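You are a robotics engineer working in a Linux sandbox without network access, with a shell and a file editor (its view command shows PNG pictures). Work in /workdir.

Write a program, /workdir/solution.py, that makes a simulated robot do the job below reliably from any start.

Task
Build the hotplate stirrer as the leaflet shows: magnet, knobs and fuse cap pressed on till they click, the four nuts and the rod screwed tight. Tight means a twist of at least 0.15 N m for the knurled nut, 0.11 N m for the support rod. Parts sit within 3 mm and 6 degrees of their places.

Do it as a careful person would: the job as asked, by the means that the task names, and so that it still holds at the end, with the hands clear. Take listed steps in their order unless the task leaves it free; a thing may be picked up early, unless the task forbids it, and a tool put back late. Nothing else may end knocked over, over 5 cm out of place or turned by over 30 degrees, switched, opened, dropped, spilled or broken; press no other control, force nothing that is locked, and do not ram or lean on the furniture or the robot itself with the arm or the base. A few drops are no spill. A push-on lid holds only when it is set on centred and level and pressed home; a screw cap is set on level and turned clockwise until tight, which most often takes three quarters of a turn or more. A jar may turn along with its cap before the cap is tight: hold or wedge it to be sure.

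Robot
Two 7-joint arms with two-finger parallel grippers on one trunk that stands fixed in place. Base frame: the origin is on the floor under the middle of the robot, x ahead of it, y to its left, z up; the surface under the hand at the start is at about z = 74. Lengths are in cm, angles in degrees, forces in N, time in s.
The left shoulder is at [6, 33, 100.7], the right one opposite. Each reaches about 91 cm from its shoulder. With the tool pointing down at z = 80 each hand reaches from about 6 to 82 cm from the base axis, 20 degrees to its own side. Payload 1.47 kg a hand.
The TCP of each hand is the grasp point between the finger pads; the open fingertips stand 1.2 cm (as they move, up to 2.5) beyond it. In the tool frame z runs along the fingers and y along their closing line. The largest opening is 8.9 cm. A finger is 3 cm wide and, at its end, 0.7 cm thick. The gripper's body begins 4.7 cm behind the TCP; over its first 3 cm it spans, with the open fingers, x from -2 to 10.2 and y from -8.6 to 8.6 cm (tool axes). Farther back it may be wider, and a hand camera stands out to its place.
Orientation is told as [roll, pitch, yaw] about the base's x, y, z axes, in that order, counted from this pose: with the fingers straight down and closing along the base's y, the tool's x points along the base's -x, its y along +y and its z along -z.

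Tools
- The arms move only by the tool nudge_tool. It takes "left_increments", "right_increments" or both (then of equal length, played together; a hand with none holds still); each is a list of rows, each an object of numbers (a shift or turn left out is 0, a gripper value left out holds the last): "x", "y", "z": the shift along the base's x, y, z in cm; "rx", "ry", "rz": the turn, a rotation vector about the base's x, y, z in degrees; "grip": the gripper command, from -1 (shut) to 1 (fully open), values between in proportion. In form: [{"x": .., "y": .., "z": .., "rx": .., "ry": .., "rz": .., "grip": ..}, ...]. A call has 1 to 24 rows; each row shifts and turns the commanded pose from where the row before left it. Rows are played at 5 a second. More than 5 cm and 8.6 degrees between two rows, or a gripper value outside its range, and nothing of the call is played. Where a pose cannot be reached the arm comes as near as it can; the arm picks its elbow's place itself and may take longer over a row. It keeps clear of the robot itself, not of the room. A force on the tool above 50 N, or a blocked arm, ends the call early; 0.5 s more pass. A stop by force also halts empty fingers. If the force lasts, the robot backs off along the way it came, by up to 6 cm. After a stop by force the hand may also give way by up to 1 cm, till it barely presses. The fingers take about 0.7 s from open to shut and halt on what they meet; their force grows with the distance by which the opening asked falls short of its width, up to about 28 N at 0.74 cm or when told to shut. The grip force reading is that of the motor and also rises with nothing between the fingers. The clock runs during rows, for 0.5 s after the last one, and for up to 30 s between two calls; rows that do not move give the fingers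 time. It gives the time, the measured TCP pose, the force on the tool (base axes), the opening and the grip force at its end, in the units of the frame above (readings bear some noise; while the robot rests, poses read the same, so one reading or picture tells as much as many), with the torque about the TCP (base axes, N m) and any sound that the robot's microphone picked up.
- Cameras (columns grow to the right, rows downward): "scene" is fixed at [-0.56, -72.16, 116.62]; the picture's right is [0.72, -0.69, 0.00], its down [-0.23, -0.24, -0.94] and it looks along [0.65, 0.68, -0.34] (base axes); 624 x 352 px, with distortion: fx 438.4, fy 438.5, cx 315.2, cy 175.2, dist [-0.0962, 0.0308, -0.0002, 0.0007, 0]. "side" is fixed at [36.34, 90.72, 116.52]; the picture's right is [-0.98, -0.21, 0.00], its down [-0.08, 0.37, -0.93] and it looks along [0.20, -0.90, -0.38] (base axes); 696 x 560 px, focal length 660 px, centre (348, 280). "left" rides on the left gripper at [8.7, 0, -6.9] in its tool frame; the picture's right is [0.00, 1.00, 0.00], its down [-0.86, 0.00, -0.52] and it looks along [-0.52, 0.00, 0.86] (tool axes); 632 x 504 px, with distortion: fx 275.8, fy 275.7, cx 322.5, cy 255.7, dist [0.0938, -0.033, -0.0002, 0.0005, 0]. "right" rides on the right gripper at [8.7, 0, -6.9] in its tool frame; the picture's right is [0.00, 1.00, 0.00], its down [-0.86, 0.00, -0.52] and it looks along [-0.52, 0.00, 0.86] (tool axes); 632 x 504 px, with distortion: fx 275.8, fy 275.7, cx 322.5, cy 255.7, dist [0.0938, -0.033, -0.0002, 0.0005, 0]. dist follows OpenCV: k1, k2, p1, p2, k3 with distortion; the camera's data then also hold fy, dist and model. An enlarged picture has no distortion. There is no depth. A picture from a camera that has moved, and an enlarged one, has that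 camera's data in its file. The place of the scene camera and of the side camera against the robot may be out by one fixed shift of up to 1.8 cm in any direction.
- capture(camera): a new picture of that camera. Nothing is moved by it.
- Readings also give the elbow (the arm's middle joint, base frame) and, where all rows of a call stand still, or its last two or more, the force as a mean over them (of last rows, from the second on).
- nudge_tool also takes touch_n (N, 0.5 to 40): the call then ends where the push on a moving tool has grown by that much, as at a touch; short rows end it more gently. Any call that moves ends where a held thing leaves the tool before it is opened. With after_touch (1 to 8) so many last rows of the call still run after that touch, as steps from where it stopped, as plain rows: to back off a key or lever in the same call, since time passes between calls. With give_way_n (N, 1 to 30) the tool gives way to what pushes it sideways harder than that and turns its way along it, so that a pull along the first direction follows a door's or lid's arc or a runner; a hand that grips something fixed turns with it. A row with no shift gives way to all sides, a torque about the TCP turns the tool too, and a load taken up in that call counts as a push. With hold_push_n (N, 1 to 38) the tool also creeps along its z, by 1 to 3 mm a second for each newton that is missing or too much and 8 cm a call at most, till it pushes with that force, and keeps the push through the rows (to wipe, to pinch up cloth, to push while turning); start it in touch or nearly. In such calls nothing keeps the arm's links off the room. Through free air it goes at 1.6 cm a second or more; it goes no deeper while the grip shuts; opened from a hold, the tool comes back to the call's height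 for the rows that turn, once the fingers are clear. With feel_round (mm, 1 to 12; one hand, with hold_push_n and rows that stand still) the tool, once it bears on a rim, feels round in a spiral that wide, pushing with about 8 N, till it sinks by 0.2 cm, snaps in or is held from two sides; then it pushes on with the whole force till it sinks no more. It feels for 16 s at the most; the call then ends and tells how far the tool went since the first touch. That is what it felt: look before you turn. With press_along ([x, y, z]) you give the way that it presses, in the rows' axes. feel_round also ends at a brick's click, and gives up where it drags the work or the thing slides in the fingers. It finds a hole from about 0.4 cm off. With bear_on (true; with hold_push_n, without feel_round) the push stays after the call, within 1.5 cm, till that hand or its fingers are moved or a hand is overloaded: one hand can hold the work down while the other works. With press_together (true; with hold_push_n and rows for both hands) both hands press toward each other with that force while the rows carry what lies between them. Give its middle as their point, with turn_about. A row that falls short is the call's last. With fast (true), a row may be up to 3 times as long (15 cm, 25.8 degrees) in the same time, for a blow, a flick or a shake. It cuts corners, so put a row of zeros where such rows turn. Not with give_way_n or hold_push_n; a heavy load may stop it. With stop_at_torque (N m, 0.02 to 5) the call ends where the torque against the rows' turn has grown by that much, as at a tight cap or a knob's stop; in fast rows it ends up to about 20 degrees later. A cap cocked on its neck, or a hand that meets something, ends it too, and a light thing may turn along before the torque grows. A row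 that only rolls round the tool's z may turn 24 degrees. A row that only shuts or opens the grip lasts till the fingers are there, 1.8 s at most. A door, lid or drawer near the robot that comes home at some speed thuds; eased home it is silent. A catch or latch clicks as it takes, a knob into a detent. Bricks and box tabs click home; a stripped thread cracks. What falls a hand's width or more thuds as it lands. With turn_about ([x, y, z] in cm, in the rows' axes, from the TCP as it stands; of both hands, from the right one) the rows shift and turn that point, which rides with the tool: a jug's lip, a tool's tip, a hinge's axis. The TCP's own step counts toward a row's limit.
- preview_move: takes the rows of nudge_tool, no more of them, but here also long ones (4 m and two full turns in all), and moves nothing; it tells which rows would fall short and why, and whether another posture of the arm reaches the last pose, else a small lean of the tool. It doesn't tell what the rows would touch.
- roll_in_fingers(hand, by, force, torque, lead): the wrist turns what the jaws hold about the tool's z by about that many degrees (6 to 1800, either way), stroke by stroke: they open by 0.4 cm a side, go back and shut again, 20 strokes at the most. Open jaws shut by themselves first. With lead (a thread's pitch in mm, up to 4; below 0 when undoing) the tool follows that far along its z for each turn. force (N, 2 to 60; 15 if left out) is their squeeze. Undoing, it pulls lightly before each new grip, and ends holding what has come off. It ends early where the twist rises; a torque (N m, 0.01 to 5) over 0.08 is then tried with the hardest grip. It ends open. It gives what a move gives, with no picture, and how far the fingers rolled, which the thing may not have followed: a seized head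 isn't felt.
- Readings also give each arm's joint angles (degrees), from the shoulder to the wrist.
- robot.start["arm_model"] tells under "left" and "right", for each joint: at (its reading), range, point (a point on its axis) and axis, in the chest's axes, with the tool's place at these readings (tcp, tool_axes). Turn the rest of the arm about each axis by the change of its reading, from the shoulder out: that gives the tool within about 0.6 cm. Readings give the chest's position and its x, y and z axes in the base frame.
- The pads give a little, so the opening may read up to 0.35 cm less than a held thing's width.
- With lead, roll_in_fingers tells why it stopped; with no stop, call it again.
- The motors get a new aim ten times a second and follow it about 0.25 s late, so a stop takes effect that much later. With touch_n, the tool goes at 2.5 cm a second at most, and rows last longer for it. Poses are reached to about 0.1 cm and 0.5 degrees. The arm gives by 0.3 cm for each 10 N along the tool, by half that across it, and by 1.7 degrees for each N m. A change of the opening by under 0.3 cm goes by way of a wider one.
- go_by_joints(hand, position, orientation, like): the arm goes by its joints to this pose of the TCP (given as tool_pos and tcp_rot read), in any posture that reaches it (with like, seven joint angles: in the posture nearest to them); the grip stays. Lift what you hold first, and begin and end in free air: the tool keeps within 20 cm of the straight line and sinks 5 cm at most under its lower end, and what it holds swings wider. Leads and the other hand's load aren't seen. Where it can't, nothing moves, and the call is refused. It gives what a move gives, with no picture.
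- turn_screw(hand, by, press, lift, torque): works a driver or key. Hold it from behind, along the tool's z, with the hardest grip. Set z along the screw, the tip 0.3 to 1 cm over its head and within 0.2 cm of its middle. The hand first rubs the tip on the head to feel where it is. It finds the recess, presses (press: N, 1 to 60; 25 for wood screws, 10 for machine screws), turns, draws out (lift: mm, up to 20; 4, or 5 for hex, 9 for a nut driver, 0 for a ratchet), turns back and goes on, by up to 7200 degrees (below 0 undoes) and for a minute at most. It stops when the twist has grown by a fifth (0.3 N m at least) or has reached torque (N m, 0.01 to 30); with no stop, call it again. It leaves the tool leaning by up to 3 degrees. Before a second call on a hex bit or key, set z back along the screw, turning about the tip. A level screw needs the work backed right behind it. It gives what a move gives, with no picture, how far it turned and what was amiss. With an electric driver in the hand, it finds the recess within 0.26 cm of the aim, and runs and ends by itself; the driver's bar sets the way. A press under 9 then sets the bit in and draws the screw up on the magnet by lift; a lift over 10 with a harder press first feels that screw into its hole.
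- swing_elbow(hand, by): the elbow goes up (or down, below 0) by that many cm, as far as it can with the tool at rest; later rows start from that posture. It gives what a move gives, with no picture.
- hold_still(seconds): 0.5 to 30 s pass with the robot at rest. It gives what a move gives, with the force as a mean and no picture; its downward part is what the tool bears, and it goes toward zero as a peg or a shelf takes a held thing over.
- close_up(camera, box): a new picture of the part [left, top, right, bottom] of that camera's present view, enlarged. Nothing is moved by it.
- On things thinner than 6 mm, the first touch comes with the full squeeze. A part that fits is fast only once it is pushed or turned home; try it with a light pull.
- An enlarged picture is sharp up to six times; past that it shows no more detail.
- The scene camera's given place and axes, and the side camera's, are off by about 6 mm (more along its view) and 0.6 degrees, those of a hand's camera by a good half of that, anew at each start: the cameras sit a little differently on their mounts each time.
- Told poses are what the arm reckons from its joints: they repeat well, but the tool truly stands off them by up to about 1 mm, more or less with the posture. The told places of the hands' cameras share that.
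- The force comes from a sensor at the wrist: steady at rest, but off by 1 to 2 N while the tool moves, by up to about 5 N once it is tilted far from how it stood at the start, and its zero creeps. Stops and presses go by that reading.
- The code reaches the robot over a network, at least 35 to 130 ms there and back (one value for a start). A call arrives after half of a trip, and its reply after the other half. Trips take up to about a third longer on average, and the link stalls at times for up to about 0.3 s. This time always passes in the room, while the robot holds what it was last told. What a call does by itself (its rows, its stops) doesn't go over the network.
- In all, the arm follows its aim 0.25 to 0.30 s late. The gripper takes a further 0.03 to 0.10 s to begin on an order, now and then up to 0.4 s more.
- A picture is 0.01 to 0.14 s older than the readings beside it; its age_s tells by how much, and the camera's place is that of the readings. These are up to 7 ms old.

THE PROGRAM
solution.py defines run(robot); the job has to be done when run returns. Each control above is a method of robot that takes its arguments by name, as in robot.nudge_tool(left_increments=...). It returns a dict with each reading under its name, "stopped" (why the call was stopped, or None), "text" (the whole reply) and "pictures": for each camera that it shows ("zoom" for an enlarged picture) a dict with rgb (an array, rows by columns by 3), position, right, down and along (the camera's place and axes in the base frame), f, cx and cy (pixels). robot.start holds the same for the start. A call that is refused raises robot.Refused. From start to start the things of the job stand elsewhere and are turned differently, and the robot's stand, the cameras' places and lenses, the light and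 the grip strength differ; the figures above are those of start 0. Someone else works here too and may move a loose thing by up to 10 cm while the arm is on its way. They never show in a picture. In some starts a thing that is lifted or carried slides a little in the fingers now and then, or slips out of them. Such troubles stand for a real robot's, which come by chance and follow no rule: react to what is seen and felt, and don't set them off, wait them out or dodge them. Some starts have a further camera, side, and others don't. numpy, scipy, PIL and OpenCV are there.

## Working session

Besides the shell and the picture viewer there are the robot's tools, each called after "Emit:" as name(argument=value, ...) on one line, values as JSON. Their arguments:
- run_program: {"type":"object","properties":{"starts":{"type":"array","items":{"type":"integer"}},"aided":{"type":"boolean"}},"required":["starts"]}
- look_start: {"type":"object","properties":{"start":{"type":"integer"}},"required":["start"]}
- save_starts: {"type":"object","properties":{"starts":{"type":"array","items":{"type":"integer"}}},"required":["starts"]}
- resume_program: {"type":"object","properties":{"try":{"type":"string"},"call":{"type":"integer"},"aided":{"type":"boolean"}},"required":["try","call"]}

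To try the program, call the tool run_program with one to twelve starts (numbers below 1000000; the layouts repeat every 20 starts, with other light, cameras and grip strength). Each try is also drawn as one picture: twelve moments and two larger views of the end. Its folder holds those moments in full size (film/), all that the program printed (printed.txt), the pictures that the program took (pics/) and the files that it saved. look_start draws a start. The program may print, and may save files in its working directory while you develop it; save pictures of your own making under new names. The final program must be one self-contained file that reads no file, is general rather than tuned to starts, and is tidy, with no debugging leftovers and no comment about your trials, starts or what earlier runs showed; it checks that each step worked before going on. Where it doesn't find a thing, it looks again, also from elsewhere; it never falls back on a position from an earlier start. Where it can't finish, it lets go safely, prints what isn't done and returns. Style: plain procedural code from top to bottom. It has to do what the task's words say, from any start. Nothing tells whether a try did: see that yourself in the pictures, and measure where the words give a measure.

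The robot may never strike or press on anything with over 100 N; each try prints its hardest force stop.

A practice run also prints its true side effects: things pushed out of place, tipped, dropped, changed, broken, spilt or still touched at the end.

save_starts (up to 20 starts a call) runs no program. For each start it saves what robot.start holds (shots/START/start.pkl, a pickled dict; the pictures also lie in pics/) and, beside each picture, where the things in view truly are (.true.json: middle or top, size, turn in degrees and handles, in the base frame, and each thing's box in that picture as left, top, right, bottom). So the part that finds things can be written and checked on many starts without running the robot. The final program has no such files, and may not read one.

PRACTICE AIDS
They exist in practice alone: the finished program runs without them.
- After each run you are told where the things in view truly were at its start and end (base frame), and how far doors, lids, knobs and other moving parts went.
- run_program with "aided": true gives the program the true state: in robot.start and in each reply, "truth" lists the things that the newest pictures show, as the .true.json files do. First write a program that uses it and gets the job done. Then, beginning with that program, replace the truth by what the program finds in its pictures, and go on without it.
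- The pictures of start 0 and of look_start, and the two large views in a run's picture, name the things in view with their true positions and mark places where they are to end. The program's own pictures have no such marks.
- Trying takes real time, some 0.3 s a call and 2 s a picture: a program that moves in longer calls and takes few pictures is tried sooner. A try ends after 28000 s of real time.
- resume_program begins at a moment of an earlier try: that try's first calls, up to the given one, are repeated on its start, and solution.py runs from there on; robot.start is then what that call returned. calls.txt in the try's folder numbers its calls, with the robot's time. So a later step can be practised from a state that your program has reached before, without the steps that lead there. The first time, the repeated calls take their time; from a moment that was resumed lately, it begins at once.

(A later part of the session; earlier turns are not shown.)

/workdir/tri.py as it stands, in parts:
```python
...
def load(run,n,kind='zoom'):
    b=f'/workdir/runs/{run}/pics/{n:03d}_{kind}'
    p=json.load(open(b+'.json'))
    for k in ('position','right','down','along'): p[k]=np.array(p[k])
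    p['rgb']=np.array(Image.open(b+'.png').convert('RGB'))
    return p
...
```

```bash
cd /workdir; python3 - <<'E'
import pickle,glob
import numpy as np
s=pickle.load(open('shots/0/start.pkl','rb'))
print(s['arm_model']['left']['range'])
for i in range(20):
    s=pickle.load(open(f'shots/{i}/start.pkl','rb'))
    print(i,s['left_tool_pos'],[round(q) for q in s['left_joint angles']],s['right_tool_pos'],[round(q) for q in s['right_joint angles']], s['chest position'])
E
for k in 102 113; do echo == $k; grep -o "l \[[^]]*\] \[[^]]*\].* q\[[^]]*\]" runs/017_start$k/trace.txt | sed 's/F\[.*q\[/q[/' | awk 'NR%6==1' | head -30; done
```

```text
[[-175.0, 175.0], [-116.0, 118.0], [-175.0, 175.0], [-3.0, 181.0], [-175.0, 175.0], [-95.0, 178.0], [-175.0, 175.0]]
0 [36.47, 14.29, 110.62] [61, -25, -22, 116, -9, 87, -139] [38.58, -25.52, 110.47] [76, -42, -40, 119, -26, 95, -139] [-0.01, -0.0, 100.7]
1 [39.84, 23.52, 109.9] [84, -42, -45, 117, -28, 94, -135] [48.09, -11.19, 104.48] [23, -1, 4, 105, 0, 76, -153] [-0.0, 0.0, 100.7]
2 [36.91, 12.94, 110.07] [61, -23, -22, 115, -8, 86, -139] [41.36, -20.8, 108.71] [80, -32, -45, 116, -22, 88, -140] [0.01, -0.0, 100.71]
3 [38.77, 30.69, 109.5] [80, -52, -44, 120, -34, 100, -138] [48.06, -12.98, 105.32] [21, -3, 4, 106, 0, 77, -155] [-0.01, -0.0, 100.7]
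4 [46.18, 3.03, 99.79] [24, 5, 13, 106, -1, 69, -142] [41.48, -27.69, 110.63] [83, -43, -48, 114, -31, 97, -140] [-0.02, 0.01, 100.71]
5 [42.94, 17.37, 101.15] [39, -15, -14, 125, -4, 70, -154] [42.69, -17.9, 104.3] [84, -28, -50, 120, -21, 79, -139] [0.01, -0.01, 100.71]
6 [41.54, 20.38, 109.33] [86, -34, -48, 114, -25, 90, -136] [38.02, -9.48, 107.2] [48, -16, -10, 116, -3, 80, -141] [-0.01, -0.01, 100.71]
7 [45.19, 10.11, 102.05] [27, -5, 3, 113, 0, 71, -150] [49.0, -28.9, 100.14] [76, -21, -63, 120, -19, 71, -158] [0.0, -0.02, 100.69]
8 [44.92, 11.16, 105.24] [27, -6, 2, 110, 0, 76, -151] [40.96, -21.64, 109.43] [79, -34, -44, 116, -23, 90, -140] [-0.02, -0.0, 100.69]
9 [42.15, 19.15, 103.71] [39, -18, -15, 123, -5, 74, -154] [40.99, -21.52, 108.15] [79, -34, -44, 118, -23, 88, -139] [-0.01, -0.0, 100.7]
10 [48.78, 9.41, 104.16] [20, 2, 9, 103, 0, 76, -151] [39.97, -23.33, 105.17] [76, -39, -44, 125, -26, 85, -139] [-0.01, 0.01, 100.68]
11 [42.31, 18.74, 103.68] [67, -23, -38, 123, -14, 76, -146] [37.79, -10.3, 107.89] [47, -17, -10, 116, -3, 81, -142] [-0.01, 0.0, 100.7]
12 [44.04, 14.17, 100.65] [47, -10, -19, 121, -4, 69, -151] [41.37, -20.62, 106.14] [90, -40, -51, 120, -30, 88, -133] [0.0, -0.0, 100.7]
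13 [42.97, 17.05, 105.94] [52, -17, -25, 117, -7, 78, -150] [41.88, -19.72, 101.04] [66, -24, -39, 128, -16, 72, -146] [-0.01, -0.02, 100.7]
14 [36.87, 13.09, 110.57] [44, -21, -9, 115, -3, 86, -144] [40.31, -22.72, 109.24] [89, -43, -48, 117, -30, 95, -132] [-0.0, -0.0, 100.71]
15 [43.95, 14.51, 102.93] [40, -11, -13, 118, -3, 73, -152] [43.26, -16.36, 101.45] [83, -22, -51, 122, -18, 73, -140] [0.01, -0.01, 100.71]
16 [36.7, 13.51, 110.07] [61, -24, -22, 116, -9, 86, -139] [40.92, -21.66, 109.69] [79, -34, -44, 116, -23, 90, -140] [0.0, 0.0, 100.71]
17 [38.68, 5.82, 107.89] [33, -10, 6, 110, 1, 81, -141] [41.21, -34.95, 108.71] [-60, -35, 40, 120, 22, 89, 154] [-0.01, 0.0, 100.7]
18 [43.65, 15.34, 100.75] [40, -12, -13, 122, -3, 69, -152] [38.27, -25.98, 110.02] [75, -43, -40, 120, -26, 95, -139] [-0.01, 0.01, 100.71]
19 [43.9, 14.61, 101.55] [40, -11, -13, 120, -3, 70, -152] [40.54, -22.34, 109.0] [78, -35, -44, 118, -24, 90, -139] [0.02, 0.01, 100.69]
== 102
l [38.01, 22.94, 103.88] [0.2, -0.1, -2.5] q[36, -29, -15, 132, -8, 77, -158]
l [55.72, 40.68, 82.59] [-2.2, 1.5, 91.4] q[11, 18, -21, 122, 12, 41, -107]
l [55.73, 40.61, 81.19] [-2.2, 1.4, 90.9] q[10, 19, -20, 122, 13, 39, -108]
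l [62.5, 2.17, 87.13] [2.7, 0.0, 86.9] q[34, 42, -9, 72, 7, 68, -68]
l [39.17, 34.66, 96.88] [0.0, 0.1, 112.8] q[21, -29, -21, 142, -11, 66, -60]
l [44.24, -14.77, 81.57] [-0.4, -0.1, 61.3] q[68, 38, -20, 91, 15, 53, -76]
l [44.2, -14.68, 78.2] [-0.2, -0.4, 61.3] q[67, 41, -19, 92, 16, 50, -77]
l [61.08, 7.27, 87.4] [0.0, 0.1, 88.7] q[48, 35, -29, 89, 19, 61, -77]
l [34.01, 42.99, 106.69] [0.1, 0.1, 133.4] q[32, -46, -34, 131, -24, 90, -40]
l [33.99, 42.95, 106.76] [0.0, -0.1, -170.5] q[127, 40, -157, 132, 15, 86, -27]
l [66.29, 40.78, 79.46] [-0.3, 0.3, 91.5] q[135, -51, -130, 90, -44, 59, -71]
l [55.74, 2.45, 87.83] [-0.1, 0.7, 86.4] q[166, -41, -122, 95, -38, 65, -39]
l [55.79, 2.42, 85.18] [0.2, -0.6, 86.9] q[168, -44, -123, 95, -41, 64, -37]
l [66.71, 32.69, 82.9] [11.8, 0.0, -178.6] q[144, -43, -138, 91, -18, 55, 9]
l [56.4, 10.76, 86.45] [12.3, -0.6, 177.3] q[10, 15, 18, 128, 0, 12, -149]
== 113
l [37.99, 22.98, 103.99] [0.0, 0.1, -2.4] q[40, -30, -18, 131, -9, 78, -156]
l [62.32, 34.44, 82.36] [5.6, 1.1, 94.1] q[18, 33, -24, 97, 17, 58, -98]
l [61.98, 34.38, 80.96] [5.3, 0.6, 94.1] q[18, 34, -23, 99, 16, 56, -98]
l [59.71, -2.04, 86.76] [1.9, 0.2, 92.9] q[43, 41, -15, 75, 12, 66, -61]
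l [33.95, 42.89, 106.68] [0.3, 0.2, 145.9] q[23, -43, -29, 131, -19, 88, -32]
l [72.29, 35.12, 80.09] [0.0, -0.1, 94.2] q[12, 51, -22, 72, 19, 60, -97]
l [72.33, 35.26, 82.79] [-0.3, 0.3, -175.8] q[21, 53, -37, 71, 31, 66, -13]
l [72.35, 35.28, 94.88] [-0.2, 0.0, 132.0] q[14, 45, -29, 58, 20, 80, -59]
l [72.41, 35.52, 94.84] [0.1, -0.1, -97.6] q[21, 51, -47, 57, 35, 84, 65]
l [72.39, 35.51, 82.86] [0.1, 0.2, 5.2] q[-5, 47, 4, 71, -3, 62, -175]
l [53.1, -2.37, 87.71] [0.1, 0.2, 3.0] q[22, 29, 18, 94, -10, 58, -134]
l [53.11, -2.53, 85.14] [-0.1, -0.4, 3.0] q[23, 31, 17, 96, -11, 54, -133]
l [72.7, 26.97, 82.99] [12.0, 0.3, -175.8] q[8, 47, -10, 72, 22, 62, -5]
l [72.97, 25.76, 80.07] [11.2, 0.3, -175.3] q[175, -97, -88, 59, -100, 52, -96]
l [52.39, 3.48, 86.4] [9.0, -0.5, -177.3] q[116, -83, -92, 134, -100, 48, -74]
l [53.63, -0.21, 86.59] [3.8, -2.8, 177.5] q[120, -85, -94, 132, -107, 44, -58]
l [53.13, -2.54, 100.55] [-0.2, 0.0, 102.6] q[31, 23, 8, 80, -3, 76, -38]
l [52.43, -2.67, 97.84] [0.2, -0.1, 52.8] q[24, 23, 17, 86, -7, 72, -85]
l [68.03, 12.05, 103.92] [-4.7, 24.5, 150.2] q[16, 16, 3, 93, -1, 46, -9]
l [34.07, 43.01, 106.71] [-0.3, -0.1, 79.7] q[25, -44, -30, 131, -20, 88, -97]
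l [41.55, 26.92, 104.04] [-0.1, 0.4, 11.7] q[88, -50, -53, 124, -38, 91, -122]
```

```bash
cd /workdir; cat > t_branch.py <<'E'
import re,sys,glob
for f in sorted(glob.glob('runs/%s_start*/trace.txt'%sys.argv[1])):
    last={}; n=0
    for line in open(f):
        for m in re.finditer(r'\b([lr]) (\[[^]]*\]) (\[[^]]*\]) F.*?q(\[[^]]*\])',line):
            h=m[1]; q=eval(m[4]); n+=1
            bad=abs(q[2])>90 or abs(q[4])>70
            if h in last and last[h][0]!=bad: print(f.split('/')[1][4:],line[:14],h,last[h][1],'->',m[2],m[3],q)
            last[h]=(bad,'%s %s %s'%(m[2],m[3],q))
    print(f,n)
E
python3 t_branch.py 017; python3 t_branch.py 016
```

```text
start101 [5 8 12]    .  l [37.96, 23.04, 103.97] [0.2, 0.0, -2.3] [82, -46, -45, 129, -31, 87, -134] -> [60.02, 23.03, 103.95] [-0.2, -0.1, 4.2] [135, -33, -104, 86, -32, 86, -145]
start101 [7 10 15]    . l [60.02, 23.03, 103.95] [-0.2, -0.1, 4.2] [135, -33, -104, 86, -32, 86, -145] -> [59.97, 22.95, 104.04] [-7.0, -23.9, 6.3] [97, -25, -77, 116, -37, 49, -139]
start101 [45 104 206]   l [46.03, 11.47, 85.88] [0.0, 0.1, 81.7] [100, 20, -74, 128, 27, 49, -90] -> [34.01, 43.0, 106.73] [-0.1, -0.3, 129.3] [121, 42, -153, 131, 17, 87, -90]
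start101 [109 224 417]  l [61.16, 4.48, 102.47] [3.8, -0.8, 86.5] [175, -61, -92, 52, -62, 109, -43] -> [34.02, 43.11, 106.8] [0.2, 0.3, 133.3] [76, -78, -42, 126, -47, 118, -8]
start101 [220 411 780]  l [34.02, 43.11, 106.8] [0.2, 0.3, 133.3] [76, -78, -42, 126, -47, 118, -8] -> [68.61, 44.07, 95.06] [0.0, -0.1, 120.1] [130, -72, -84, 67, -75, 102, -40]
start101 [247 459 849]  l [68.63, 44.41, 84.12] [0.2, 0.1, -88.9] [126, -76, -94, 77, -76, 89, 113] -> [68.66, 44.43, 94.96] [-0.1, -0.2, -89.3] [130, -68, -90, 67, -69, 99, 109]
start101 [249 462 853]  l [68.66, 44.43, 94.96] [-0.1, -0.2, -89.3] [130, -68, -90, 67, -69, 99, 109] -> [68.65, 44.44, 94.88] [0.0, -0.2, -150.0] [130, -70, -86, 66, -73, 101, 49]
start101 [289 526 953]  l [68.42, 44.78, 81.39] [-0.1, 0.0, -179.3] [125, -80, -93, 78, -80, 89, 23] -> [54.2, 4.61, 102.81] [0.1, 0.2, 176.5] [156, -59, -81, 82, -60, 102, 61]
start101 [300 540 981]  l [54.21, 4.84, 87.12] [0.5, 0.4, 176.0] [151, -70, -90, 99, -70, 86, 66] -> [54.21, 4.81, 85.23] [0.5, 0.3, 175.9] [151, -71, -92, 100, -72, 85, 66]
start101 [303 545 995]  l [54.24, 4.74, 85.2] [0.5, 0.4, 175.9] [151, -71, -92, 100, -71, 85, 66] -> [54.14, 4.8, 88.84] [0.5, 0.4, 175.9] [151, -68, -89, 98, -68, 87, 65]
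start101 [305 548 1000] l [54.14, 4.8, 88.84] [0.5, 0.4, 175.9] [151, -68, -89, 98, -68, 87, 65] -> [68.95, 27.23, 95.4] [0.0, -0.2, -165.5] [145, -66, -92, 68, -67, 98, 48]
start101 [311 561 1022] r [33.89, -42.91, 106.59] [-0.3, 0.1, 159.1] [32, -47, -34, 131, -24, 90, 28] -> [65.88, 10.88, 85.48] [31.6, -4.5, -25.3] [176, -60, -125, 82, -53, 33, -96]
start101 [317 577 1045] r [66.72, 12.54, 99.95] [32.5, -11.4, -15.4] [173, -78, -81, 68, -86, 69, -104] -> [33.94, -42.97, 106.64] [0.2, -0.2, -59.7] [1, -37, -14, 132, -9, 84, -130]
start101 [318 580 1049] l [68.94, 36.3, 82.89] [12.2, -1.4, -179.5] [129, -80, -93, 76, -68, 86, 25] -> [68.94, 27.38, 95.43] [0.3, 0.1, 175.0] [144, -66, -90, 69, -68, 98, 29]
start101 [320 583 1054] l [68.94, 27.38, 95.43] [0.3, 0.1, 175.0] [144, -66, -90, 69, -68, 98, 29] -> [68.92, 27.41, 95.34] [0.1, 0.0, 115.3] [144, -69, -86, 68, -72, 101, -30]
start101 [333 610 1107] l [65.85, 10.34, 88.51] [11.7, 0.1, 176.5] [151, -74, -92, 79, -65, 82, 45] -> [54.77, 12.16, 87.95] [11.2, -0.1, 176.6] [132, -70, -87, 109, -64, 76, 57]
start101 [337 616 1126] l [54.8, 12.52, 86.77] [9.6, -1.4, 176.0] [133, -70, -89, 108, -64, 77, 56] -> [54.91, 12.46, 85.59] [8.0, -2.8, 176.0] [135, -70, -91, 107, -64, 78, 56]
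start101 [339 618 1134] l [55.06, 13.32, 85.7] [8.3, -2.8, 176.0] [134, -70, -91, 107, -64, 78, 55] -> [55.0, 13.34, 92.69] [8.3, -2.8, 176.0] [134, -66, -84, 103, -58, 85, 54]
runs/017_start101/trace.txt 284
start102 [13 21 35]     r [38.0, -22.98, 103.98] [0.0, -0.2, 2.3] [76, -43, -43, 130, -28, 85, -137] -> [59.98, -22.93, 104.02] [0.2, 0.3, -4.7] [138, -29, -110, 86, -27, 84, -147]
start102 [15 23 38]     r [59.98, -22.93, 104.02] [0.2, 0.3, -4.7] [138, -29, -110, 86, -27, 84, -147] -> [59.95, -23.04, 103.99] [6.9, -24.3, -5.7] [89, -16, -73, 118, -24, 43, -148]
start102 [17 48 110]    r [59.95, -23.04, 103.99] [6.9, -24.3, -5.7] [89, -16, -73, 118, -24, 43, -148] -> [58.67, 1.4, 96.61] [-0.3, -0.1, 13.1] [176, -51, -112, 70, -46, 87, -138]
start102 [32 81 165]    r [53.7, 2.49, 96.8] [0.2, 0.1, -43.5] [169, -48, -105, 82, -46, 84, -74] -> [33.96, -43.03, 106.6] [0.1, 0.1, -99.7] [61, -65, -43, 128, -40, 105, -53]
start102 [95 188 360]   r [53.44, -39.48, 86.79] [0.3, 0.0, -27.8] [99, -67, -85, 118, -67, 83, -116] -> [53.3, -39.21, 81.67] [-0.4, -0.3, -47.6] [100, -67, -92, 120, -72, 77, -94]
start102 [139 252 484]  r [51.05, 7.57, 87.35] [0.2, 0.0, -62.8] [173, -63, -102, 86, -62, 82, -43] -> [33.9, -42.92, 106.66] [-0.2, 0.2, -124.5] [70, -72, -43, 127, -44, 112, -22]
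start102 [142 259 494]  l [48.05, 44.04, 102.03] [0.1, 0.0, 29.6] [76, -43, -69, 114, -39, 85, -133] -> [75.98, 33.05, 101.01] [-10.5, -33.5, 18.3] [126, -47, -105, 91, -66, 48, -129]
start102 [144 263 500]  l [75.98, 33.05, 101.01] [-10.5, -33.5, 18.3] [126, -47, -105, 91, -66, 48, -129] -> [44.02, 6.04, 102.04] [0.0, -0.3, 4.5] [130, -32, -78, 109, -32, 80, -115]
start102 [146 268 506]  l [44.02, 6.04, 102.04] [0.0, -0.3, 4.5] [130, -32, -78, 109, -32, 80, -115] -> [68.1, 12.06, 104.01] [-4.7, 24.7, 150.2] [154, -25, -125, 92, -29, 50, 7]
start102 [151 280 521]  r [48.11, -44.0, 101.94] [0.5, 0.0, -29.7] [99, -82, -56, 110, -68, 118, -113] -> [75.97, -32.96, 101.11] [9.9, -33.6, -18.2] [128, -83, -71, 90, -105, 82, -126]
start102 [153 284 525]  r [75.97, -32.96, 101.11] [9.9, -33.6, -18.2] [128, -83, -71, 90, -105, 82, -126] -> [44.11, -6.0, 101.97] [0.2, -0.1, -4.7] [148, -72, -63, 105, -65, 110, -94]
start102 [155 289 532]  r [44.11, -6.0, 101.97] [0.2, -0.1, -4.7] [148, -72, -63, 105, -65, 110, -94] -> [67.87, -11.95, 103.94] [4.5, 24.6, -150.2] [143, -66, -78, 88, -81, 82, 27]
start102 [157 292 538]  r [67.87, -11.95, 103.94] [4.5, 24.6, -150.2] [143, -66, -78, 88, -81, 82, 27] -> [44.31, -23.68, 86.73] [0.0, -0.2, -156.4] [108, -76, -76, 134, -70, 90, 41]
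start102 [159 295 542]  r [44.31, -23.68, 86.73] [0.0, -0.2, -156.4] [108, -76, -76, 134, -70, 90, 41] -> [44.37, -23.82, 86.84] [0.0, 0.2, -96.5] [110, -83, -74, 134, -74, 96, -18]
start102 [177 324 596]  r [50.52, -2.5, 87.29] [0.3, 0.1, -79.2] [153, -77, -83, 103, -76, 93, -24] -> [33.97, -42.98, 106.65] [-0.3, 0.0, -133.1] [83, -83, -40, 125, -50, 124, -3]
runs/017_start102/trace.txt 179
start103 [5 10 16]    . l [37.94, 23.01, 104.03] [-0.2, 0.1, -2.2] [-54, -51, 48, 129, 35, 91, 160] -> [60.03, 23.03, 103.96] [0.2, -0.1, 4.4] [-112, -41, 95, 85, 41, 91, 169]
start103 [7 11 19]    . l [60.03, 23.03, 103.96] [0.2, -0.1, 4.4] [-112, -41, 95, 85, 41, 91, 169] -> [60.01, 22.96, 104.11] [-6.9, -24.1, 5.9] [-84, -40, 76, 114, 54, 59, 160]
start103 [18 51 115]    l [34.09, 42.97, 106.76] [0.2, 0.1, 79.6] [-124, -84, 39, 124, 51, 126, 175] -> [45.74, 23.08, 99.75] [-0.1, 0.0, 43.9] [-125, -112, 29, 116, 89, 153, 175]
start103 [23 57 123]    l [45.83, 22.91, 103.59] [0.2, 0.4, 43.9] [-124, -104, 30, 110, 83, 151, 174] -> [33.94, 42.99, 106.7] [-0.2, 0.2, 59.6] [-97, -63, 42, 128, 38, 103, 175]
start103 [24 60 127]    l [33.94, 42.99, 106.7] [-0.2, 0.2, 59.6] [-97, -63, 42, 128, 38, 103, 175] -> [51.5, 13.46, 96.6] [-0.1, -0.3, 6.7] [-92, -77, 68, 105, 71, 106, 164]
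start103 [31 67 139]    l [51.46, 13.5, 100.58] [0.2, 0.0, 20.9] [-108, -95, 47, 99, 88, 133, 175] -> [33.95, 43.01, 106.69] [0.1, 0.0, 59.7] [-97, -63, 42, 128, 38, 103, 175]
start103 [32 70 143]    l [33.95, 43.01, 106.69] [0.1, 0.0, 59.7] [-97, -63, 42, 128, 38, 103, 175] -> [51.54, 13.48, 96.6] [-0.3, 0.2, 16.7] [-93, -78, 68, 105, 72, 108, 174]
start103 [39 77 152]    l [51.44, 13.45, 100.61] [-0.2, -0.1, 21.2] [-107, -93, 49, 99, 87, 131, 175] -> [33.99, 43.03, 106.66] [-0.3, 0.3, 59.7] [-97, -62, 42, 128, 38, 103, 175]
start103 [40 80 157]    l [33.99, 43.03, 106.66] [-0.3, 0.3, 59.7] [-97, -62, 42, 128, 38, 103, 175] -> [48.43, 18.51, 98.34] [0.4, -0.2, 32.0] [-114, -107, 40, 111, 91, 142, 175]
start103 [45 86 164]    l [48.49, 18.29, 102.16] [0.3, -0.2, 31.5] [-114, -100, 39, 106, 86, 142, 175] -> [33.98, 42.99, 106.71] [-0.1, 0.0, 59.5] [-97, -62, 42, 128, 38, 103, 175]
start103 [46 89 167]    l [33.98, 42.99, 106.71] [-0.1, 0.0, 59.5] [-97, -62, 42, 128, 38, 103, 175] -> [51.57, 13.43, 96.53] [0.1, 0.2, 7.0] [-92, -77, 69, 105, 71, 107, 165]
start103 [53 96 176]    l [51.41, 13.42, 100.37] [0.1, 0.0, 21.1] [-108, -96, 47, 99, 89, 134, 175] -> [33.95, 43.0, 106.73] [-0.2, 0.1, 59.7] [-97, -63, 42, 128, 38, 103, 175]
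start103 [54 99 180]    l [33.95, 43.0, 106.73] [-0.2, 0.1, 59.7] [-97, -63, 42, 128, 38, 103, 175] -> [51.53, 13.45, 96.5] [0.2, -0.2, 16.8] [-93, -79, 68, 105, 73, 108, 174]
start103 [61 107 191]   l [51.48, 13.38, 100.39] [0.5, -0.1, 21.2] [-107, -94, 48, 99, 87, 132, 175] -> [34.02, 43.01, 106.66] [0.1, 0.2, 59.4] [-97, -62, 43, 128, 38, 103, 175]
start103 [62 110 194]   l [34.02, 43.01, 106.66] [0.1, 0.2, 59.4] [-97, -62, 43, 128, 38, 103, 175] -> [48.23, 18.89, 98.41] [0.3, -0.1, 32.7] [-113, -106, 41, 112, 89, 141, 175]
start103 [67 116 201]   l [48.22, 18.77, 102.23] [0.1, -0.1, 32.8] [-111, -98, 42, 106, 83, 138, 175] -> [33.99, 42.96, 106.74] [-0.1, 0.2, 59.6] [-97, -62, 42, 128, 38, 103, 175]
start103 [68 119 205]   l [33.99, 42.96, 106.74] [-0.1, 0.2, 59.6] [-97, -62, 42, 128, 38, 103, 175] -> [51.39, 13.41, 96.51] [0.2, -0.2, 7.1] [-92, -77, 69, 105, 71, 106, 165]
start103 [75 126 214]   l [51.38, 13.61, 100.58] [0.0, -0.1, 21.5] [-108, -95, 48, 100, 88, 132, 175] -> [34.0, 43.0, 106.71] [0.0, 0.1, 59.8] [-97, -63, 42, 128, 38, 103, 175]
start103 [76 130 218]   l [34.0, 43.0, 106.71] [0.0, 0.1, 59.8] [-97, -63, 42, 128, 38, 103, 175] -> [51.39, 13.46, 96.51] [-0.2, -0.1, 16.6] [-93, -79, 67, 105, 73, 108, 174]
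start103 [83 137 228]   l [51.39, 13.47, 100.49] [-0.2, -0.1, 21.2] [-105, -92, 51, 100, 85, 129, 175] -> [34.03, 43.02, 106.73] [0.2, -0.1, 59.7] [-97, -63, 42, 128, 38, 103, 176]
start103 [84 140 233]   l [34.03, 43.02, 106.73] [0.2, -0.1, 59.7] [-97, -63, 42, 128, 38, 103, 176] -> [48.16, 18.75, 98.31] [-0.2, 0.2, 32.6] [-115, -108, 38, 112, 92, 144, 175]
start103 [89 146 242]   l [48.33, 18.5, 102.04] [0.1, 0.6, 32.1] [-114, -100, 40, 106, 86, 142, 175] -> [33.97, 42.99, 106.7] [-0.4, 0.2, 59.6] [-97, -62, 42, 128, 38, 103, 175]
start103 [90 150 245]   l [33.97, 42.99, 106.7] [-0.4, 0.2, 59.6] [-97, -62, 42, 128, 38, 103, 175] -> [51.53, 13.42, 96.58] [0.6, -0.4, 6.7] [-92, -77, 69, 105, 71, 106, 165]
start103 [97 157 257]   l [51.45, 13.47, 100.54] [0.3, -0.1, 20.9] [-108, -95, 47, 99, 88, 133, 175] -> [33.97, 43.01, 106.62] [-0.2, 0.1, 59.6] [-97, -63, 42, 128, 38, 103, 175]
start103 [98 160 262]   l [33.97, 43.01, 106.62] [-0.2, 0.1, 59.6] [-97, -63, 42, 128, 38, 103, 175] -> [51.49, 13.4, 96.59] [0.2, -0.3, 16.7] [-93, -79, 68, 105, 72, 108, 174]
start103 [102 166 272]  l [51.41, 13.42, 96.51] [0.3, -0.1, 21.2] [-106, -101, 49, 104, 92, 132, 175] -> [34.06, 42.95, 106.64] [0.1, 0.4, 79.4] [-133, -91, 36, 123, 53, 134, 169]
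runs/017_start103/trace.txt 86
start104 [13 21 31]     r [37.95, -23.0, 104.06] [-0.2, 0.1, 2.1] [-92, -88, 44, 123, 58, 126, 132] -> [60.0, -23.05, 104.01] [0.3, -0.2, -4.6] [-121, -76, 61, 82, 79, 120, 155]
start104 [24 54 113]    r [45.93, -3.17, 100.58] [0.0, 0.1, -7.3] [-95, -94, 48, 98, 88, 132, 175] -> [33.98, -43.02, 106.71] [0.2, 0.1, -59.5] [-97, -62, 42, 128, 38, 103, 175]
start104 [25 58 119]    r [33.98, -43.02, 106.71] [0.2, 0.1, -59.5] [-97, -62, 42, 128, 38, 103, 175] -> [46.01, -3.12, 96.46] [-0.2, -0.2, 6.7] [-81, -82, 66, 104, 75, 111, 164]
start104 [32 66 129]    r [45.94, -3.19, 100.47] [-0.1, -0.1, -7.4] [-93, -93, 50, 98, 86, 130, 176] -> [34.1, -42.89, 106.77] [0.1, 0.0, -59.6] [-97, -63, 42, 128, 38, 103, 175]
start104 [33 70 134]    r [34.1, -42.89, 106.77] [0.1, 0.0, -59.6] [-97, -63, 42, 128, 38, 103, 175] -> [45.9, -3.11, 96.48] [-0.2, -0.2, -3.1] [-84, -87, 62, 104, 80, 116, 172]
start104 [40 77 142]    r [45.8, -3.1, 100.38] [-0.2, -0.2, -7.3] [-95, -96, 47, 99, 89, 133, 175] -> [33.93, -43.04, 106.7] [0.4, 0.1, -59.8] [-97, -63, 42, 129, 38, 103, 175]
start104 [41 80 147]    r [33.93, -43.04, 106.7] [0.4, 0.1, -59.8] [-97, -63, 42, 129, 38, 103, 175] -> [43.77, -10.21, 98.12] [-1.0, -0.1, -20.9] [-106, -111, 35, 112, 93, 148, 176]
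start104 [46 87 154]    r [43.77, -9.88, 101.99] [-0.8, 0.0, -20.4] [-99, -99, 41, 107, 83, 139, 175] -> [34.02, -42.96, 106.67] [0.1, 0.0, -59.7] [-97, -63, 42, 128, 38, 103, 175]
start104 [47 91 160]    r [34.02, -42.96, 106.67] [0.1, 0.0, -59.7] [-97, -63, 42, 128, 38, 103, 175] -> [46.01, -3.13, 96.51] [0.1, 0.1, 7.0] [-81, -81, 66, 104, 75, 111, 163]
start104 [54 98 171]    r [46.02, -3.15, 100.53] [-0.3, 0.1, -7.3] [-94, -94, 49, 98, 87, 131, 175] -> [34.0, -43.04, 106.73] [0.2, 0.4, -59.5] [-97, -62, 42, 128, 38, 103, 175]
start104 [55 102 177]   r [34.0, -43.04, 106.73] [0.2, 0.4, -59.5] [-97, -62, 42, 128, 38, 103, 175] -> [46.0, -2.95, 96.5] [-0.1, -0.3, -3.4] [-84, -88, 62, 104, 80, 117, 173]
start104 [62 109 186]   r [45.99, -2.97, 100.47] [0.0, -0.3, -6.9] [-93, -93, 49, 98, 87, 130, 175] -> [34.04, -43.01, 106.7] [0.0, 0.1, -59.5] [-97, -62, 42, 128, 38, 103, 175]
start104 [63 112 191]   r [34.04, -43.01, 106.7] [0.0, 0.1, -59.5] [-97, -62, 42, 128, 38, 103, 175] -> [43.83, -10.42, 98.18] [-0.3, 0.1, -21.3] [-99, -106, 42, 112, 88, 141, 176]
start104 [68 118 197]   r [43.83, -10.21, 102.12] [-0.2, 0.2, -20.8] [-100, -99, 41, 107, 83, 140, 175] -> [34.0, -43.0, 106.74] [0.2, 0.1, -59.8] [-97, -62, 42, 128, 38, 103, 175]
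start104 [69 122 202]   r [34.0, -43.0, 106.74] [0.2, 0.1, -59.8] [-97, -62, 42, 128, 38, 103, 175] -> [46.02, -3.1, 96.5] [-0.2, 0.2, 6.8] [-82, -82, 66, 104, 75, 111, 164]
start104 [76 129 210]   r [45.98, -3.1, 100.49] [-0.2, -0.1, -7.0] [-93, -92, 50, 98, 86, 130, 175] -> [33.99, -43.02, 106.68] [0.1, 0.3, -59.9] [-97, -62, 42, 128, 38, 103, 176]
start104 [77 133 215]   r [33.99, -43.02, 106.68] [0.1, 0.3, -59.9] [-97, -62, 42, 128, 38, 103, 176] -> [46.04, -3.1, 96.47] [-0.2, -0.4, -3.1] [-84, -88, 62, 104, 80, 116, 172]
start104 [84 140 224]   r [46.0, -3.12, 100.48] [-0.2, -0.1, -7.2] [-92, -92, 51, 98, 86, 129, 176] -> [33.99, -43.0, 106.68] [0.2, 0.2, -59.8] [-97, -62, 42, 128, 38, 103, 175]
start104 [85 143 228]   r [33.99, -43.0, 106.68] [0.2, 0.2, -59.8] [-97, -62, 42, 128, 38, 103, 175] -> [43.81, -10.37, 98.27] [-0.2, -0.4, -21.0] [-103, -109, 37, 113, 91, 145, 175]
start104 [90 148 235]   r [43.87, -10.07, 102.13] [-0.7, 0.1, -20.5] [-103, -101, 37, 106, 86, 143, 174] -> [34.04, -43.04, 106.66] [0.0, 0.2, -59.7] [-98, -62, 43, 128, 38, 103, 175]
start104 [91 152 240]   r [34.04, -43.04, 106.66] [0.0, 0.2, -59.7] [-98, -62, 43, 128, 38, 103, 175] -> [46.04, -2.94, 96.64] [-0.1, 0.0, 6.8] [-82, -82, 66, 103, 75, 111, 164]
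start104 [98 159 249]   r [45.97, -3.04, 100.6] [0.1, -0.3, -7.0] [-94, -94, 49, 98, 87, 131, 175] -> [34.0, -43.04, 106.68] [0.3, 0.0, -59.7] [-97, -63, 42, 128, 38, 103, 175]
start104 [99 163 253]   r [34.0, -43.04, 106.68] [0.3, 0.0, -59.7] [-97, -63, 42, 128, 38, 103, 175] -> [46.05, -2.97, 96.5] [-0.3, 0.2, -2.9] [-84, -87, 62, 103, 80, 117, 172]
start104 [103 169 261]  r [46.03, -2.96, 96.48] [-0.4, 0.0, -6.9] [-89, -95, 55, 103, 87, 125, 175] -> [33.98, -43.0, 106.65] [0.2, 0.1, -79.5] [-133, -91, 36, 124, 53, 133, 169]
runs/017_start104/trace.txt 86
start107 [13 23 33]     r [37.99, -23.05, 104.03] [0.1, 0.2, 2.4] [77, -43, -43, 130, -27, 85, -138] -> [60.0, -22.96, 104.01] [0.0, -0.2, -4.6] [138, -29, -110, 86, -27, 84, -147]
start107 [15 25 37]     r [60.0, -22.96, 104.01] [0.0, -0.2, -4.6] [138, -29, -110, 86, -27, 84, -147] -> [60.02, -23.01, 103.97] [7.0, -24.0, -6.0] [89, -16, -74, 118, -23, 44, -149]
start107 [17 50 104]    r [60.02, -23.01, 103.97] [7.0, -24.0, -6.0] [89, -16, -74, 118, -23, 44, -149] -> [66.96, -7.33, 96.7] [-0.1, 0.0, 2.8] [175, -55, -118, 54, -47, 91, -142]
start107 [81 180 334]   r [55.17, -11.1, 96.85] [-0.4, -0.1, -26.1] [142, -47, -93, 97, -47, 83, -99] -> [34.05, -43.05, 106.64] [0.1, 0.3, -79.4] [60, -64, -43, 128, -39, 105, -74]
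start107 [106 227 431]  r [34.05, -43.05, 106.64] [0.1, 0.3, -79.4] [60, -64, -43, 128, -39, 105, -74] -> [56.04, -32.03, 86.5] [0.1, 0.0, -48.8] [112, -58, -92, 114, -61, 76, -90]
start107 [136 270 512]  r [51.87, -21.75, 86.69] [0.1, -0.3, -96.1] [119, -49, -93, 121, -54, 68, -32] -> [51.86, -21.78, 86.8] [0.0, 0.2, -36.5] [119, -58, -89, 120, -61, 76, -88]
start107 [138 276 521]  r [51.86, -21.78, 86.8] [0.0, 0.2, -36.5] [119, -58, -89, 120, -61, 76, -88] -> [51.88, -21.54, 81.61] [-0.2, 0.0, -86.4] [123, -53, -100, 122, -60, 64, -39]
start107 [220 416 779]  r [52.46, -16.11, 87.35] [0.0, 0.3, -54.1] [130, -75, -82, 113, -73, 91, -61] -> [34.05, -43.04, 106.72] [0.0, -0.1, -93.3] [77, -78, -42, 126, -48, 118, -47]
start107 [361 670 1222] l [48.0, 43.9, 101.95] [0.1, 0.0, 30.1] [75, -40, -69, 115, -38, 84, -134] -> [76.04, 32.96, 100.99] [-10.1, -33.5, 18.0] [127, -46, -107, 91, -65, 47, -129]
start107 [363 674 1228] l [76.04, 32.96, 100.99] [-10.1, -33.5, 18.0] [127, -46, -107, 91, -65, 47, -129] -> [44.0, 5.95, 101.91] [-0.3, -0.4, 4.5] [129, -30, -78, 110, -30, 78, -117]
start107 [365 679 1237] l [44.0, 5.95, 101.91] [-0.3, -0.4, 4.5] [129, -30, -78, 110, -30, 78, -117] -> [67.93, 11.98, 103.94] [-4.3, 24.9, 150.4] [154, -25, -126, 93, -28, 49, 7]
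start107 [377 710 1283] l [34.08, 43.04, 106.67] [0.1, -0.1, -170.3] [128, 39, -157, 132, 14, 86, -26] -> [65.26, 13.56, 90.82] [19.5, 15.9, -145.3] [66, 29, -52, 110, 42, 31, 22]
start107 [381 719 1298] l [65.29, 13.65, 90.72] [23.9, -8.3, -90.1] [73, 35, -62, 109, 53, 36, 75] -> [50.16, 17.29, 104.06] [-5.3, 12.2, 138.6] [141, 21, -129, 121, 20, 60, -36]
start107 [387 732 1314] l [33.63, 21.05, 108.03] [0.2, -0.1, -5.0] [174, 38, -159, 129, 12, 87, -175] -> [34.01, 43.05, 106.73] [-0.2, 0.2, 59.7] [12, -39, -22, 132, -14, 86, -125]
start107 [421 812 1428] r [41.76, -19.81, 104.09] [0.2, -0.2, 4.8] [83, -33, -49, 123, -25, 81, -142] -> [63.84, -19.78, 103.95] [0.2, 0.0, -1.9] [154, -37, -119, 72, -31, 89, -148]
start107 [425 820 1442] r [63.82, -19.76, 103.93] [6.7, -23.9, -3.7] [122, -18, -102, 108, -26, 46, -147] -> [34.04, -43.04, 106.72] [0.0, -0.3, -79.7] [36, -48, -36, 130, -26, 92, -90]
start107 [441 857 1492] r [44.12, -40.77, 102.01] [0.0, 0.0, -26.6] [63, -40, -58, 124, -33, 82, -135] -> [72.21, -29.82, 101.01] [10.3, -33.4, -15.5] [124, -34, -110, 102, -54, 38, -131]
start107 [443 861 1498] r [72.21, -29.82, 101.01] [10.3, -33.4, -15.5] [124, -34, -110, 102, -54, 38, -131] -> [40.13, -2.75, 101.99] [-0.2, -0.1, 1.6] [123, -18, -73, 112, -18, 74, -126]
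start107 [447 872 1514] r [64.07, -8.91, 104.08] [4.7, 24.7, -146.5] [83, 28, -74, 98, 38, 52, -33] -> [33.99, -42.95, 106.61] [0.0, 0.0, 170.4] [115, 44, -150, 131, 20, 88, -33]
runs/017_start107/trace.txt 348
start108 [13 22 36]     r [38.06, -22.93, 103.96] [-0.2, -0.1, 2.0] [76, -42, -42, 130, -27, 84, -138] -> [60.03, -22.97, 104.02] [0.0, -0.2, -4.0] [137, -29, -110, 86, -27, 84, -148]
start108 [15 24 39]     r [60.03, -22.97, 104.02] [0.0, -0.2, -4.0] [137, -29, -110, 86, -27, 84, -148] -> [59.94, -23.05, 103.96] [7.2, -24.1, -6.2] [89, -16, -73, 118, -24, 44, -148]
start108 [17 49 115]    r [59.94, -23.05, 103.96] [7.2, -24.1, -6.2] [89, -16, -73, 118, -24, 44, -148] -> [58.05, 2.42, 96.49] [0.1, 0.2, 14.1] [175, -54, -108, 69, -50, 89, -136]
start108 [34 82 165]    r [56.43, 3.47, 96.7] [-0.1, 0.0, -14.2] [174, -58, -99, 71, -58, 93, -103] -> [33.89, -42.97, 106.62] [0.0, 0.1, -79.8] [68, -71, -43, 127, -43, 111, -68]
start108 [115 237 451]  r [34.0, -42.93, 106.61] [-0.1, 0.0, -129.6] [64, -67, -43, 128, -41, 107, -21] -> [57.41, -24.19, 86.84] [0.1, -0.2, -110.2] [125, -56, -96, 109, -59, 75, -22]
start108 [160 321 612]  r [54.37, 7.03, 87.04] [0.1, 14.8, -43.4] [171, -76, -93, 75, -61, 86, -71] -> [33.94, -42.95, 106.62] [-0.1, -0.1, -99.7] [75, -76, -42, 126, -46, 116, -42]
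start108 [164 334 626]  l [48.0, 44.04, 101.9] [-0.2, 0.0, 29.6] [94, -74, -60, 111, -63, 111, -116] -> [76.12, 33.01, 101.08] [-10.4, -33.6, 18.6] [126, -77, -77, 90, -99, 76, -125]
start108 [166 338 632]  l [76.12, 33.01, 101.08] [-10.4, -33.6, 18.6] [126, -77, -77, 90, -99, 76, -125] -> [43.99, 5.99, 102.09] [0.1, 0.1, 4.6] [144, -64, -67, 105, -58, 103, -97]
start108 [173 354 653]  r [48.04, -43.99, 101.93] [-0.2, 0.4, -29.7] [100, -83, -55, 110, -69, 120, -112] -> [75.95, -32.96, 101.08] [10.4, -33.7, -18.0] [128, -85, -70, 91, -106, 83, -127]
start108 [175 358 659]  r [75.95, -32.96, 101.08] [10.4, -33.7, -18.0] [128, -85, -70, 91, -106, 83, -127] -> [44.05, -5.97, 102.13] [-0.1, 0.0, -4.8] [149, -73, -63, 104, -65, 111, -93]
start108 [177 363 666]  r [44.05, -5.97, 102.13] [-0.1, 0.0, -4.8] [149, -73, -63, 104, -65, 111, -93] -> [68.11, -11.97, 103.88] [4.8, 24.7, -150.3] [144, -68, -77, 88, -83, 83, 27]
start108 [179 368 673]  r [68.11, -11.97, 103.88] [4.8, 24.7, -150.3] [144, -68, -77, 88, -83, 83, 27] -> [33.99, -43.0, 106.8] [-0.2, -0.1, 170.4] [79, -80, -41, 125, -48, 120, 50]
start108 [180 374 680]  l [33.93, 43.01, 106.61] [-0.3, 0.1, -170.5] [66, -70, -43, 128, -43, 110, 41] -> [70.31, 9.08, 92.7] [0.2, 25.0, 159.4] [149, -59, -103, 90, -73, 58, 37]
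start108 [257 509 925]  l [57.94, 12.03, 92.73] [2.5, 27.6, -173.8] [129, -48, -89, 120, -80, 61, 80] -> [34.03, 43.1, 106.76] [-0.1, -0.1, -128.2] [64, -68, -43, 127, -41, 108, 82]
runs/017_start108/trace.txt 204
start113 [13 21 36]     r [38.0, -23.06, 103.91] [-0.1, 0.1, 2.4] [87, -50, -47, 129, -34, 90, -131] -> [59.97, -22.97, 103.98] [-0.1, 0.1, -4.6] [134, -37, -100, 85, -36, 88, -142]
start113 [15 23 39]     r [59.97, -22.97, 103.98] [-0.1, 0.1, -4.6] [134, -37, -100, 85, -36, 88, -142] -> [60.04, -23.04, 104.01] [6.9, -24.1, -6.2] [101, -33, -77, 115, -46, 53, -134]
start113 [17 50 119]    r [60.04, -23.04, 104.01] [6.9, -24.1, -6.2] [101, -33, -77, 115, -46, 53, -134] -> [62.12, -2.31, 96.47] [0.0, -0.1, 8.9] [174, -52, -115, 66, -46, 88, -139]
start113 [33 77 161]    r [59.75, -2.0, 83.79] [-0.1, -0.2, -86.6] [163, -79, -90, 82, -79, 92, -29] -> [55.17, -2.41, 96.56] [-0.1, -0.1, -78.3] [160, -70, -80, 84, -70, 102, -34]
start113 [35 80 165]    r [55.17, -2.41, 96.56] [-0.1, -0.1, -78.3] [160, -70, -80, 84, -70, 102, -34] -> [55.2, -2.58, 96.5] [0.2, 0.4, -18.1] [161, -74, -76, 84, -74, 105, -93]
start113 [37 86 175]    r [55.2, -2.58, 96.5] [0.2, 0.4, -18.1] [161, -74, -76, 84, -74, 105, -93] -> [33.92, -43.07, 106.79] [0.0, -0.2, -79.6] [87, -86, -38, 124, -51, 128, -54]
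start113 [64 134 259]   r [33.92, -43.07, 106.79] [0.0, -0.2, -79.6] [87, -86, -38, 124, -51, 128, -54] -> [54.56, -41.05, 86.72] [0.1, -0.1, -59.3] [106, -97, -70, 114, -88, 111, -82]
start113 [173 312 597]  r [57.79, 2.74, 87.31] [-0.1, 0.1, -125.8] [170, -78, -87, 77, -78, 95, 14] -> [34.07, -43.05, 106.67] [0.1, -0.1, -179.8] [84, -84, -40, 125, -50, 124, 44]
start113 [237 428 770]  r [34.07, -43.05, 106.67] [0.1, -0.1, -179.8] [84, -84, -40, 125, -50, 124, 44] -> [74.12, 8.05, 82.44] [35.5, -5.8, -30.0] [172, -100, -79, 63, -105, 59, -97]
start113 [264 479 1048] r [52.52, -6.71, 91.12] [43.9, 6.7, -42.2] [117, -83, -87, 134, -99, 45, -57] -> [34.08, -42.97, 106.78] [0.2, 0.0, -79.8] [69, -72, -43, 127, -44, 112, -67]
start113 [293 528 1130] r [47.96, -43.99, 101.96] [0.0, -0.1, -29.9] [94, -74, -60, 111, -63, 111, -116] -> [76.0, -33.0, 100.97] [10.2, -33.6, -17.9] [126, -76, -77, 90, -98, 75, -126]
start113 [295 532 1136] r [76.0, -33.0, 100.97] [10.2, -33.6, -17.9] [126, -76, -77, 90, -98, 75, -126] -> [43.94, -5.96, 101.95] [-0.1, 0.1, -4.7] [144, -64, -68, 106, -58, 102, -97]
start113 [311 568 1188] r [33.27, -24.75, 104.08] [0.1, -0.1, 1.9] [126, -94, -37, 130, -53, 131, -94] -> [55.27, -24.78, 104.05] [0.1, -0.1, -5.5] [139, -85, -51, 93, -81, 128, -118]
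start113 [315 574 1198] r [55.27, -24.74, 103.95] [6.6, -24.1, -6.6] [126, -96, -48, 121, -95, 114, -116] -> [34.02, -43.0, 106.68] [-0.2, 0.1, -79.9] [97, -93, -34, 123, -54, 137, -46]
start113 [325 597 1230] r [34.02, -43.0, 106.68] [-0.2, 0.1, -79.9] [97, -93, -34, 123, -54, 137, -46] -> [50.52, -48.32, 102.01] [0.1, -0.2, -34.1] [112, -96, -43, 102, -86, 137, -112]
start113 [333 615 1256] r [70.53, -16.3, 104.0] [4.5, 24.7, -154.4] [152, -90, -53, 85, -111, 106, 23] -> [34.02, -43.06, 106.77] [0.2, -0.1, 170.5] [110, -100, -27, 121, -56, 148, 73]
start113 [337 624 1267] l [41.81, 26.25, 103.93] [-0.2, 0.3, 4.5] [90, -51, -54, 124, -38, 92, -128] -> [63.8, 26.22, 103.96] [0.1, -0.4, 8.0] [139, -46, -98, 75, -46, 94, -140]
start113 [339 626 1271] l [63.8, 26.22, 103.96] [0.1, -0.4, 8.0] [139, -46, -98, 75, -46, 94, -140] -> [63.87, 26.21, 103.99] [-6.8, -23.9, 9.9] [111, -42, -83, 107, -57, 61, -130]
start113 [343 637 1284] r [41.26, -21.62, 104.08] [-0.3, 0.0, -9.6] [144, -99, -37, 116, -70, 141, -85] -> [41.86, -19.85, 103.9] [-0.2, 0.2, 5.2] [145, -97, -39, 115, -71, 139, -100]
start113 [349 646 1299] r [63.87, -19.75, 103.93] [7.0, -24.0, -3.7] [142, -96, -50, 103, -107, 113, -124] -> [33.97, -42.95, 106.72] [-0.3, -0.2, -79.5] [108, -99, -28, 121, -56, 146, -38]
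runs/017_start113/trace.txt 280
start115 [13 21 31]     r [38.08, -22.98, 103.97] [-0.1, -0.3, 2.0] [76, -42, -42, 130, -27, 84, -138] -> [59.99, -23.02, 103.97] [0.0, 0.2, -4.3] [138, -29, -110, 86, -28, 84, -147]
start115 [15 23 35]     r [59.99, -23.02, 103.97] [0.0, 0.2, -4.3] [138, -29, -110, 86, -28, 84, -147] -> [59.96, -22.99, 104.02] [7.1, -24.1, -6.1] [90, -16, -74, 118, -25, 44, -148]
runs/017_start115/trace.txt 235
runs/016_start100/trace.txt 39
```

```bash
cd /workdir; grep -n "inspect.*heater\|plan \|TROUBLE\|touch_n': 4" runs/017_start101/trace.txt | sed -n '/heater/,$p' | cut -c1-215 | head -32; ls runs/017_start101/fits | grep heater
```

```text
274:[223 414 786] inspect #32 heater [68.79 44.41 77.02] yaw 0.8 tilt 0.0 support 0.62 moved [ 0.15  0.34 -0.09] TRUE [68.7, 44.2, 76.9] 1 T0
275:[223 414 786] plan left cost 0.2 lean 0 drop 0.00 take [68.79 44.41 79.46] w80 put [54.2   4.54 85.24] w117 cpu 0.1
279:[226 420 793]    . nudge 10 {'touch_n': 4} l [68.8, 44.46, 80.19] [-0.3, -0.2, 91.0] F[-0.2, -0.3, 0.6] T[0.04, -0.01, 0.02] w2.89/0 q[125, -85, -89, 78, -86, 92, -66] stopped in row 10 (left hand): the force on
280:[226 420 793] TROUBLE in build_in RuntimeError('the fingers met something at the heater')
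288:[232 428 806] inspect #33 heater [68.69 44.27 76.99] yaw 1.6 tilt 0.0 support 0.65 moved [-0.1  -0.14 -0.04] TRUE [68.6, 44.2, 76.9] 2 T0
289:[232 428 806] plan left cost 0.6 lean 0 drop 0.00 take [68.69 44.27 79.42] w171 put [54.2   4.54 85.24] w207 cpu 0.0
293:[235 437 817]    . nudge 10 {'touch_n': 4} l [68.67, 44.22, 80.07] [0.0, 0.4, -178.6] F[0.1, -0.4, -0.1] T[0.02, 0.06, 0.03] w2.89/0 q[125, -83, -92, 78, -83, 89, 25] stopped in row 10 (left hand): the force on 
294:[235 437 817] TROUBLE in build_in RuntimeError('the fingers met something at the heater')
302:[241 444 831] inspect #34 heater [68.65 44.43 77.02] yaw 1.4 tilt 0.0 support 0.76 moved [-0.05  0.16  0.03] TRUE [68.6, 44.2, 76.9] 1 T0
303:[241 444 831] plan left cost 0.7 lean 0 drop 0.00 take [68.65 44.43 79.45] w261 put [54.2   4.54 85.24] w297 cpu 0.1
307:[244 454 842]    . nudge 10 {'touch_n': 4} l [68.65, 44.3, 80.07] [0.2, 0.1, -88.8] F[0.0, -0.7, 0.6] T[0.03, 0.05, 0.01] w2.89/0 q[125, -80, -96, 78, -79, 86, 114] stopped in row 10 (left hand): the force on th
308:[244 454 842] TROUBLE in build_in RuntimeError('the fingers met something at the heater')
316:[250 462 855] inspect #35 heater [68.53 44.43 76.96] yaw 1.5 tilt 0.0 support 0.69 moved [-0.11 -0.   -0.06] TRUE [68.6, 44.3, 76.9] 2 T0
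317:[250 462 855] plan left cost 2.2 lean 0 drop 0.00 take [68.53 44.43 79.39] w171 put [54.2   4.54 85.24] w207 cpu 0.1
320:[252 467 863]    . nudge 11 {'touch_n': 4} l [68.53, 44.45, 80.13] [-0.2, -0.1, -178.3] F[0.2, -0.3, 0.2] T[0.02, 0.01, 0.02] w2.89/0 q[125, -82, -93, 78, -82, 89, 25] stopped in row 11 (left hand): the force on
321:[252 467 863] TROUBLE in build_in RuntimeError('the fingers met something at the heater')
329:[258 475 876] inspect #36 heater [68.54 44.62 77.  ] yaw 1.0 tilt 0.0 support 0.73 moved [0.01 0.19 0.04] TRUE [68.5, 44.4, 76.9] 1 T0
330:[258 475 877] plan left cost 2.3 lean 0 drop 0.00 take [68.54 44.62 79.43] w81 put [54.2   4.54 85.24] w117 cpu 0.1
336:[263 483 887]    . nudge 10 {'touch_n': 4} l [68.46, 44.6, 80.02] [-0.3, 0.3, 91.0] F[0.3, 0.0, 0.1] T[0.04, 0.04, 0.02] w2.89/0 q[124, -86, -89, 79, -86, 91, -66] stopped in row 10 (left hand): the force on the
337:[263 483 887] TROUBLE in build_in RuntimeError('the fingers met something at the heater')
345:[269 491 901] inspect #37 heater [68.54 44.81 77.05] yaw 1.1 tilt 0.0 support 0.64 moved [-0.    0.19  0.05] TRUE [68.4, 44.6, 76.9] 1 T0
346:[269 491 901] plan left cost 2.6 lean 0 drop 0.00 take [68.54 44.81 79.49] w260 put [54.2   4.54 85.24] w297 cpu 0.1
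352:[274 502 916]    . nudge 11 {'touch_n': 4} l [68.54, 44.79, 80.17] [0.1, 0.1, -89.0] F[-0.5, -0.4, 1.0] T[0.05, 0.03, 0.03] w2.85/0 q[125, -78, -98, 78, -76, 85, 113] stopped in row 11 (left hand): the force on 
353:[274 502 916] TROUBLE in build_in RuntimeError('the fingers met something at the heater')
361:[280 509 928] inspect #38 heater [68.38 44.73 76.96] yaw 1.0 tilt 0.0 support 0.66 moved [-0.16 -0.08 -0.08] TRUE [68.4, 44.6, 76.9] 1 T0
362:[280 509 928] plan left cost 4.2 lean 0 drop 0.00 take [68.38 44.73 79.4 ] w170 put [54.2   4.54 85.24] w207 cpu 0.1
368:[285 517 937]    . nudge 10 {'touch_n': 4} l [68.33, 44.68, 79.43] [-0.2, 0.0, -178.9] F[0.6, -0.8, 0.4] T[-0.01, 0.05, 0.03] w2.85/0 q[125, -82, -94, 79, -81, 87, 24]  
381:[296 533 968]    . nudge 2 {'touch_n': 4} l [54.21, 4.76, 87.18] [0.5, 0.4, 176.0] F[0.3, -0.4, -2.2] T[0.06, 0.03, 0.01] w2.00/22 q[151, -70, -90, 99, -70, 87, 66]  
404:[313 565 1027] TROUBLE in build_in RuntimeError('the right arm did not get to [70. 18. 83.]')
426:[329 600 1085]    . nudge 10 {'touch_n': 4} l [69.01, 36.06, 80.15] [10.1, -0.9, -179.2] F[0.0, -0.8, 0.3] T[0.12, -0.01, 0.02] w0.00/16 q[129, -83, -94, 78, -73, 84, 27] r [69.86, 17.45, 79.41] [-34.5, 17.8, 17
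434:[337 616 1126]    . nudge 13 {'hold_push_n': 14, 'press_together': True, 'turn_about': [-0.1, 8.7, -1.9], 'touch_n': 4} l [54.91, 12.46, 85.59] [8.0, -2.8, 176.0] F[0.3, 1.7, -0.3] T[0.16, 0.02, 0.0] w0.00/16 q[
032_inspect_heater.jpg
033_inspect_heater.jpg
034_inspect_heater.jpg
035_inspect_heater.jpg
036_inspect_heater.jpg
037_inspect_heater.jpg
038_inspect_heater.jpg
039_check_hold_heater.jpg
041_seen_home_heater.jpg
```

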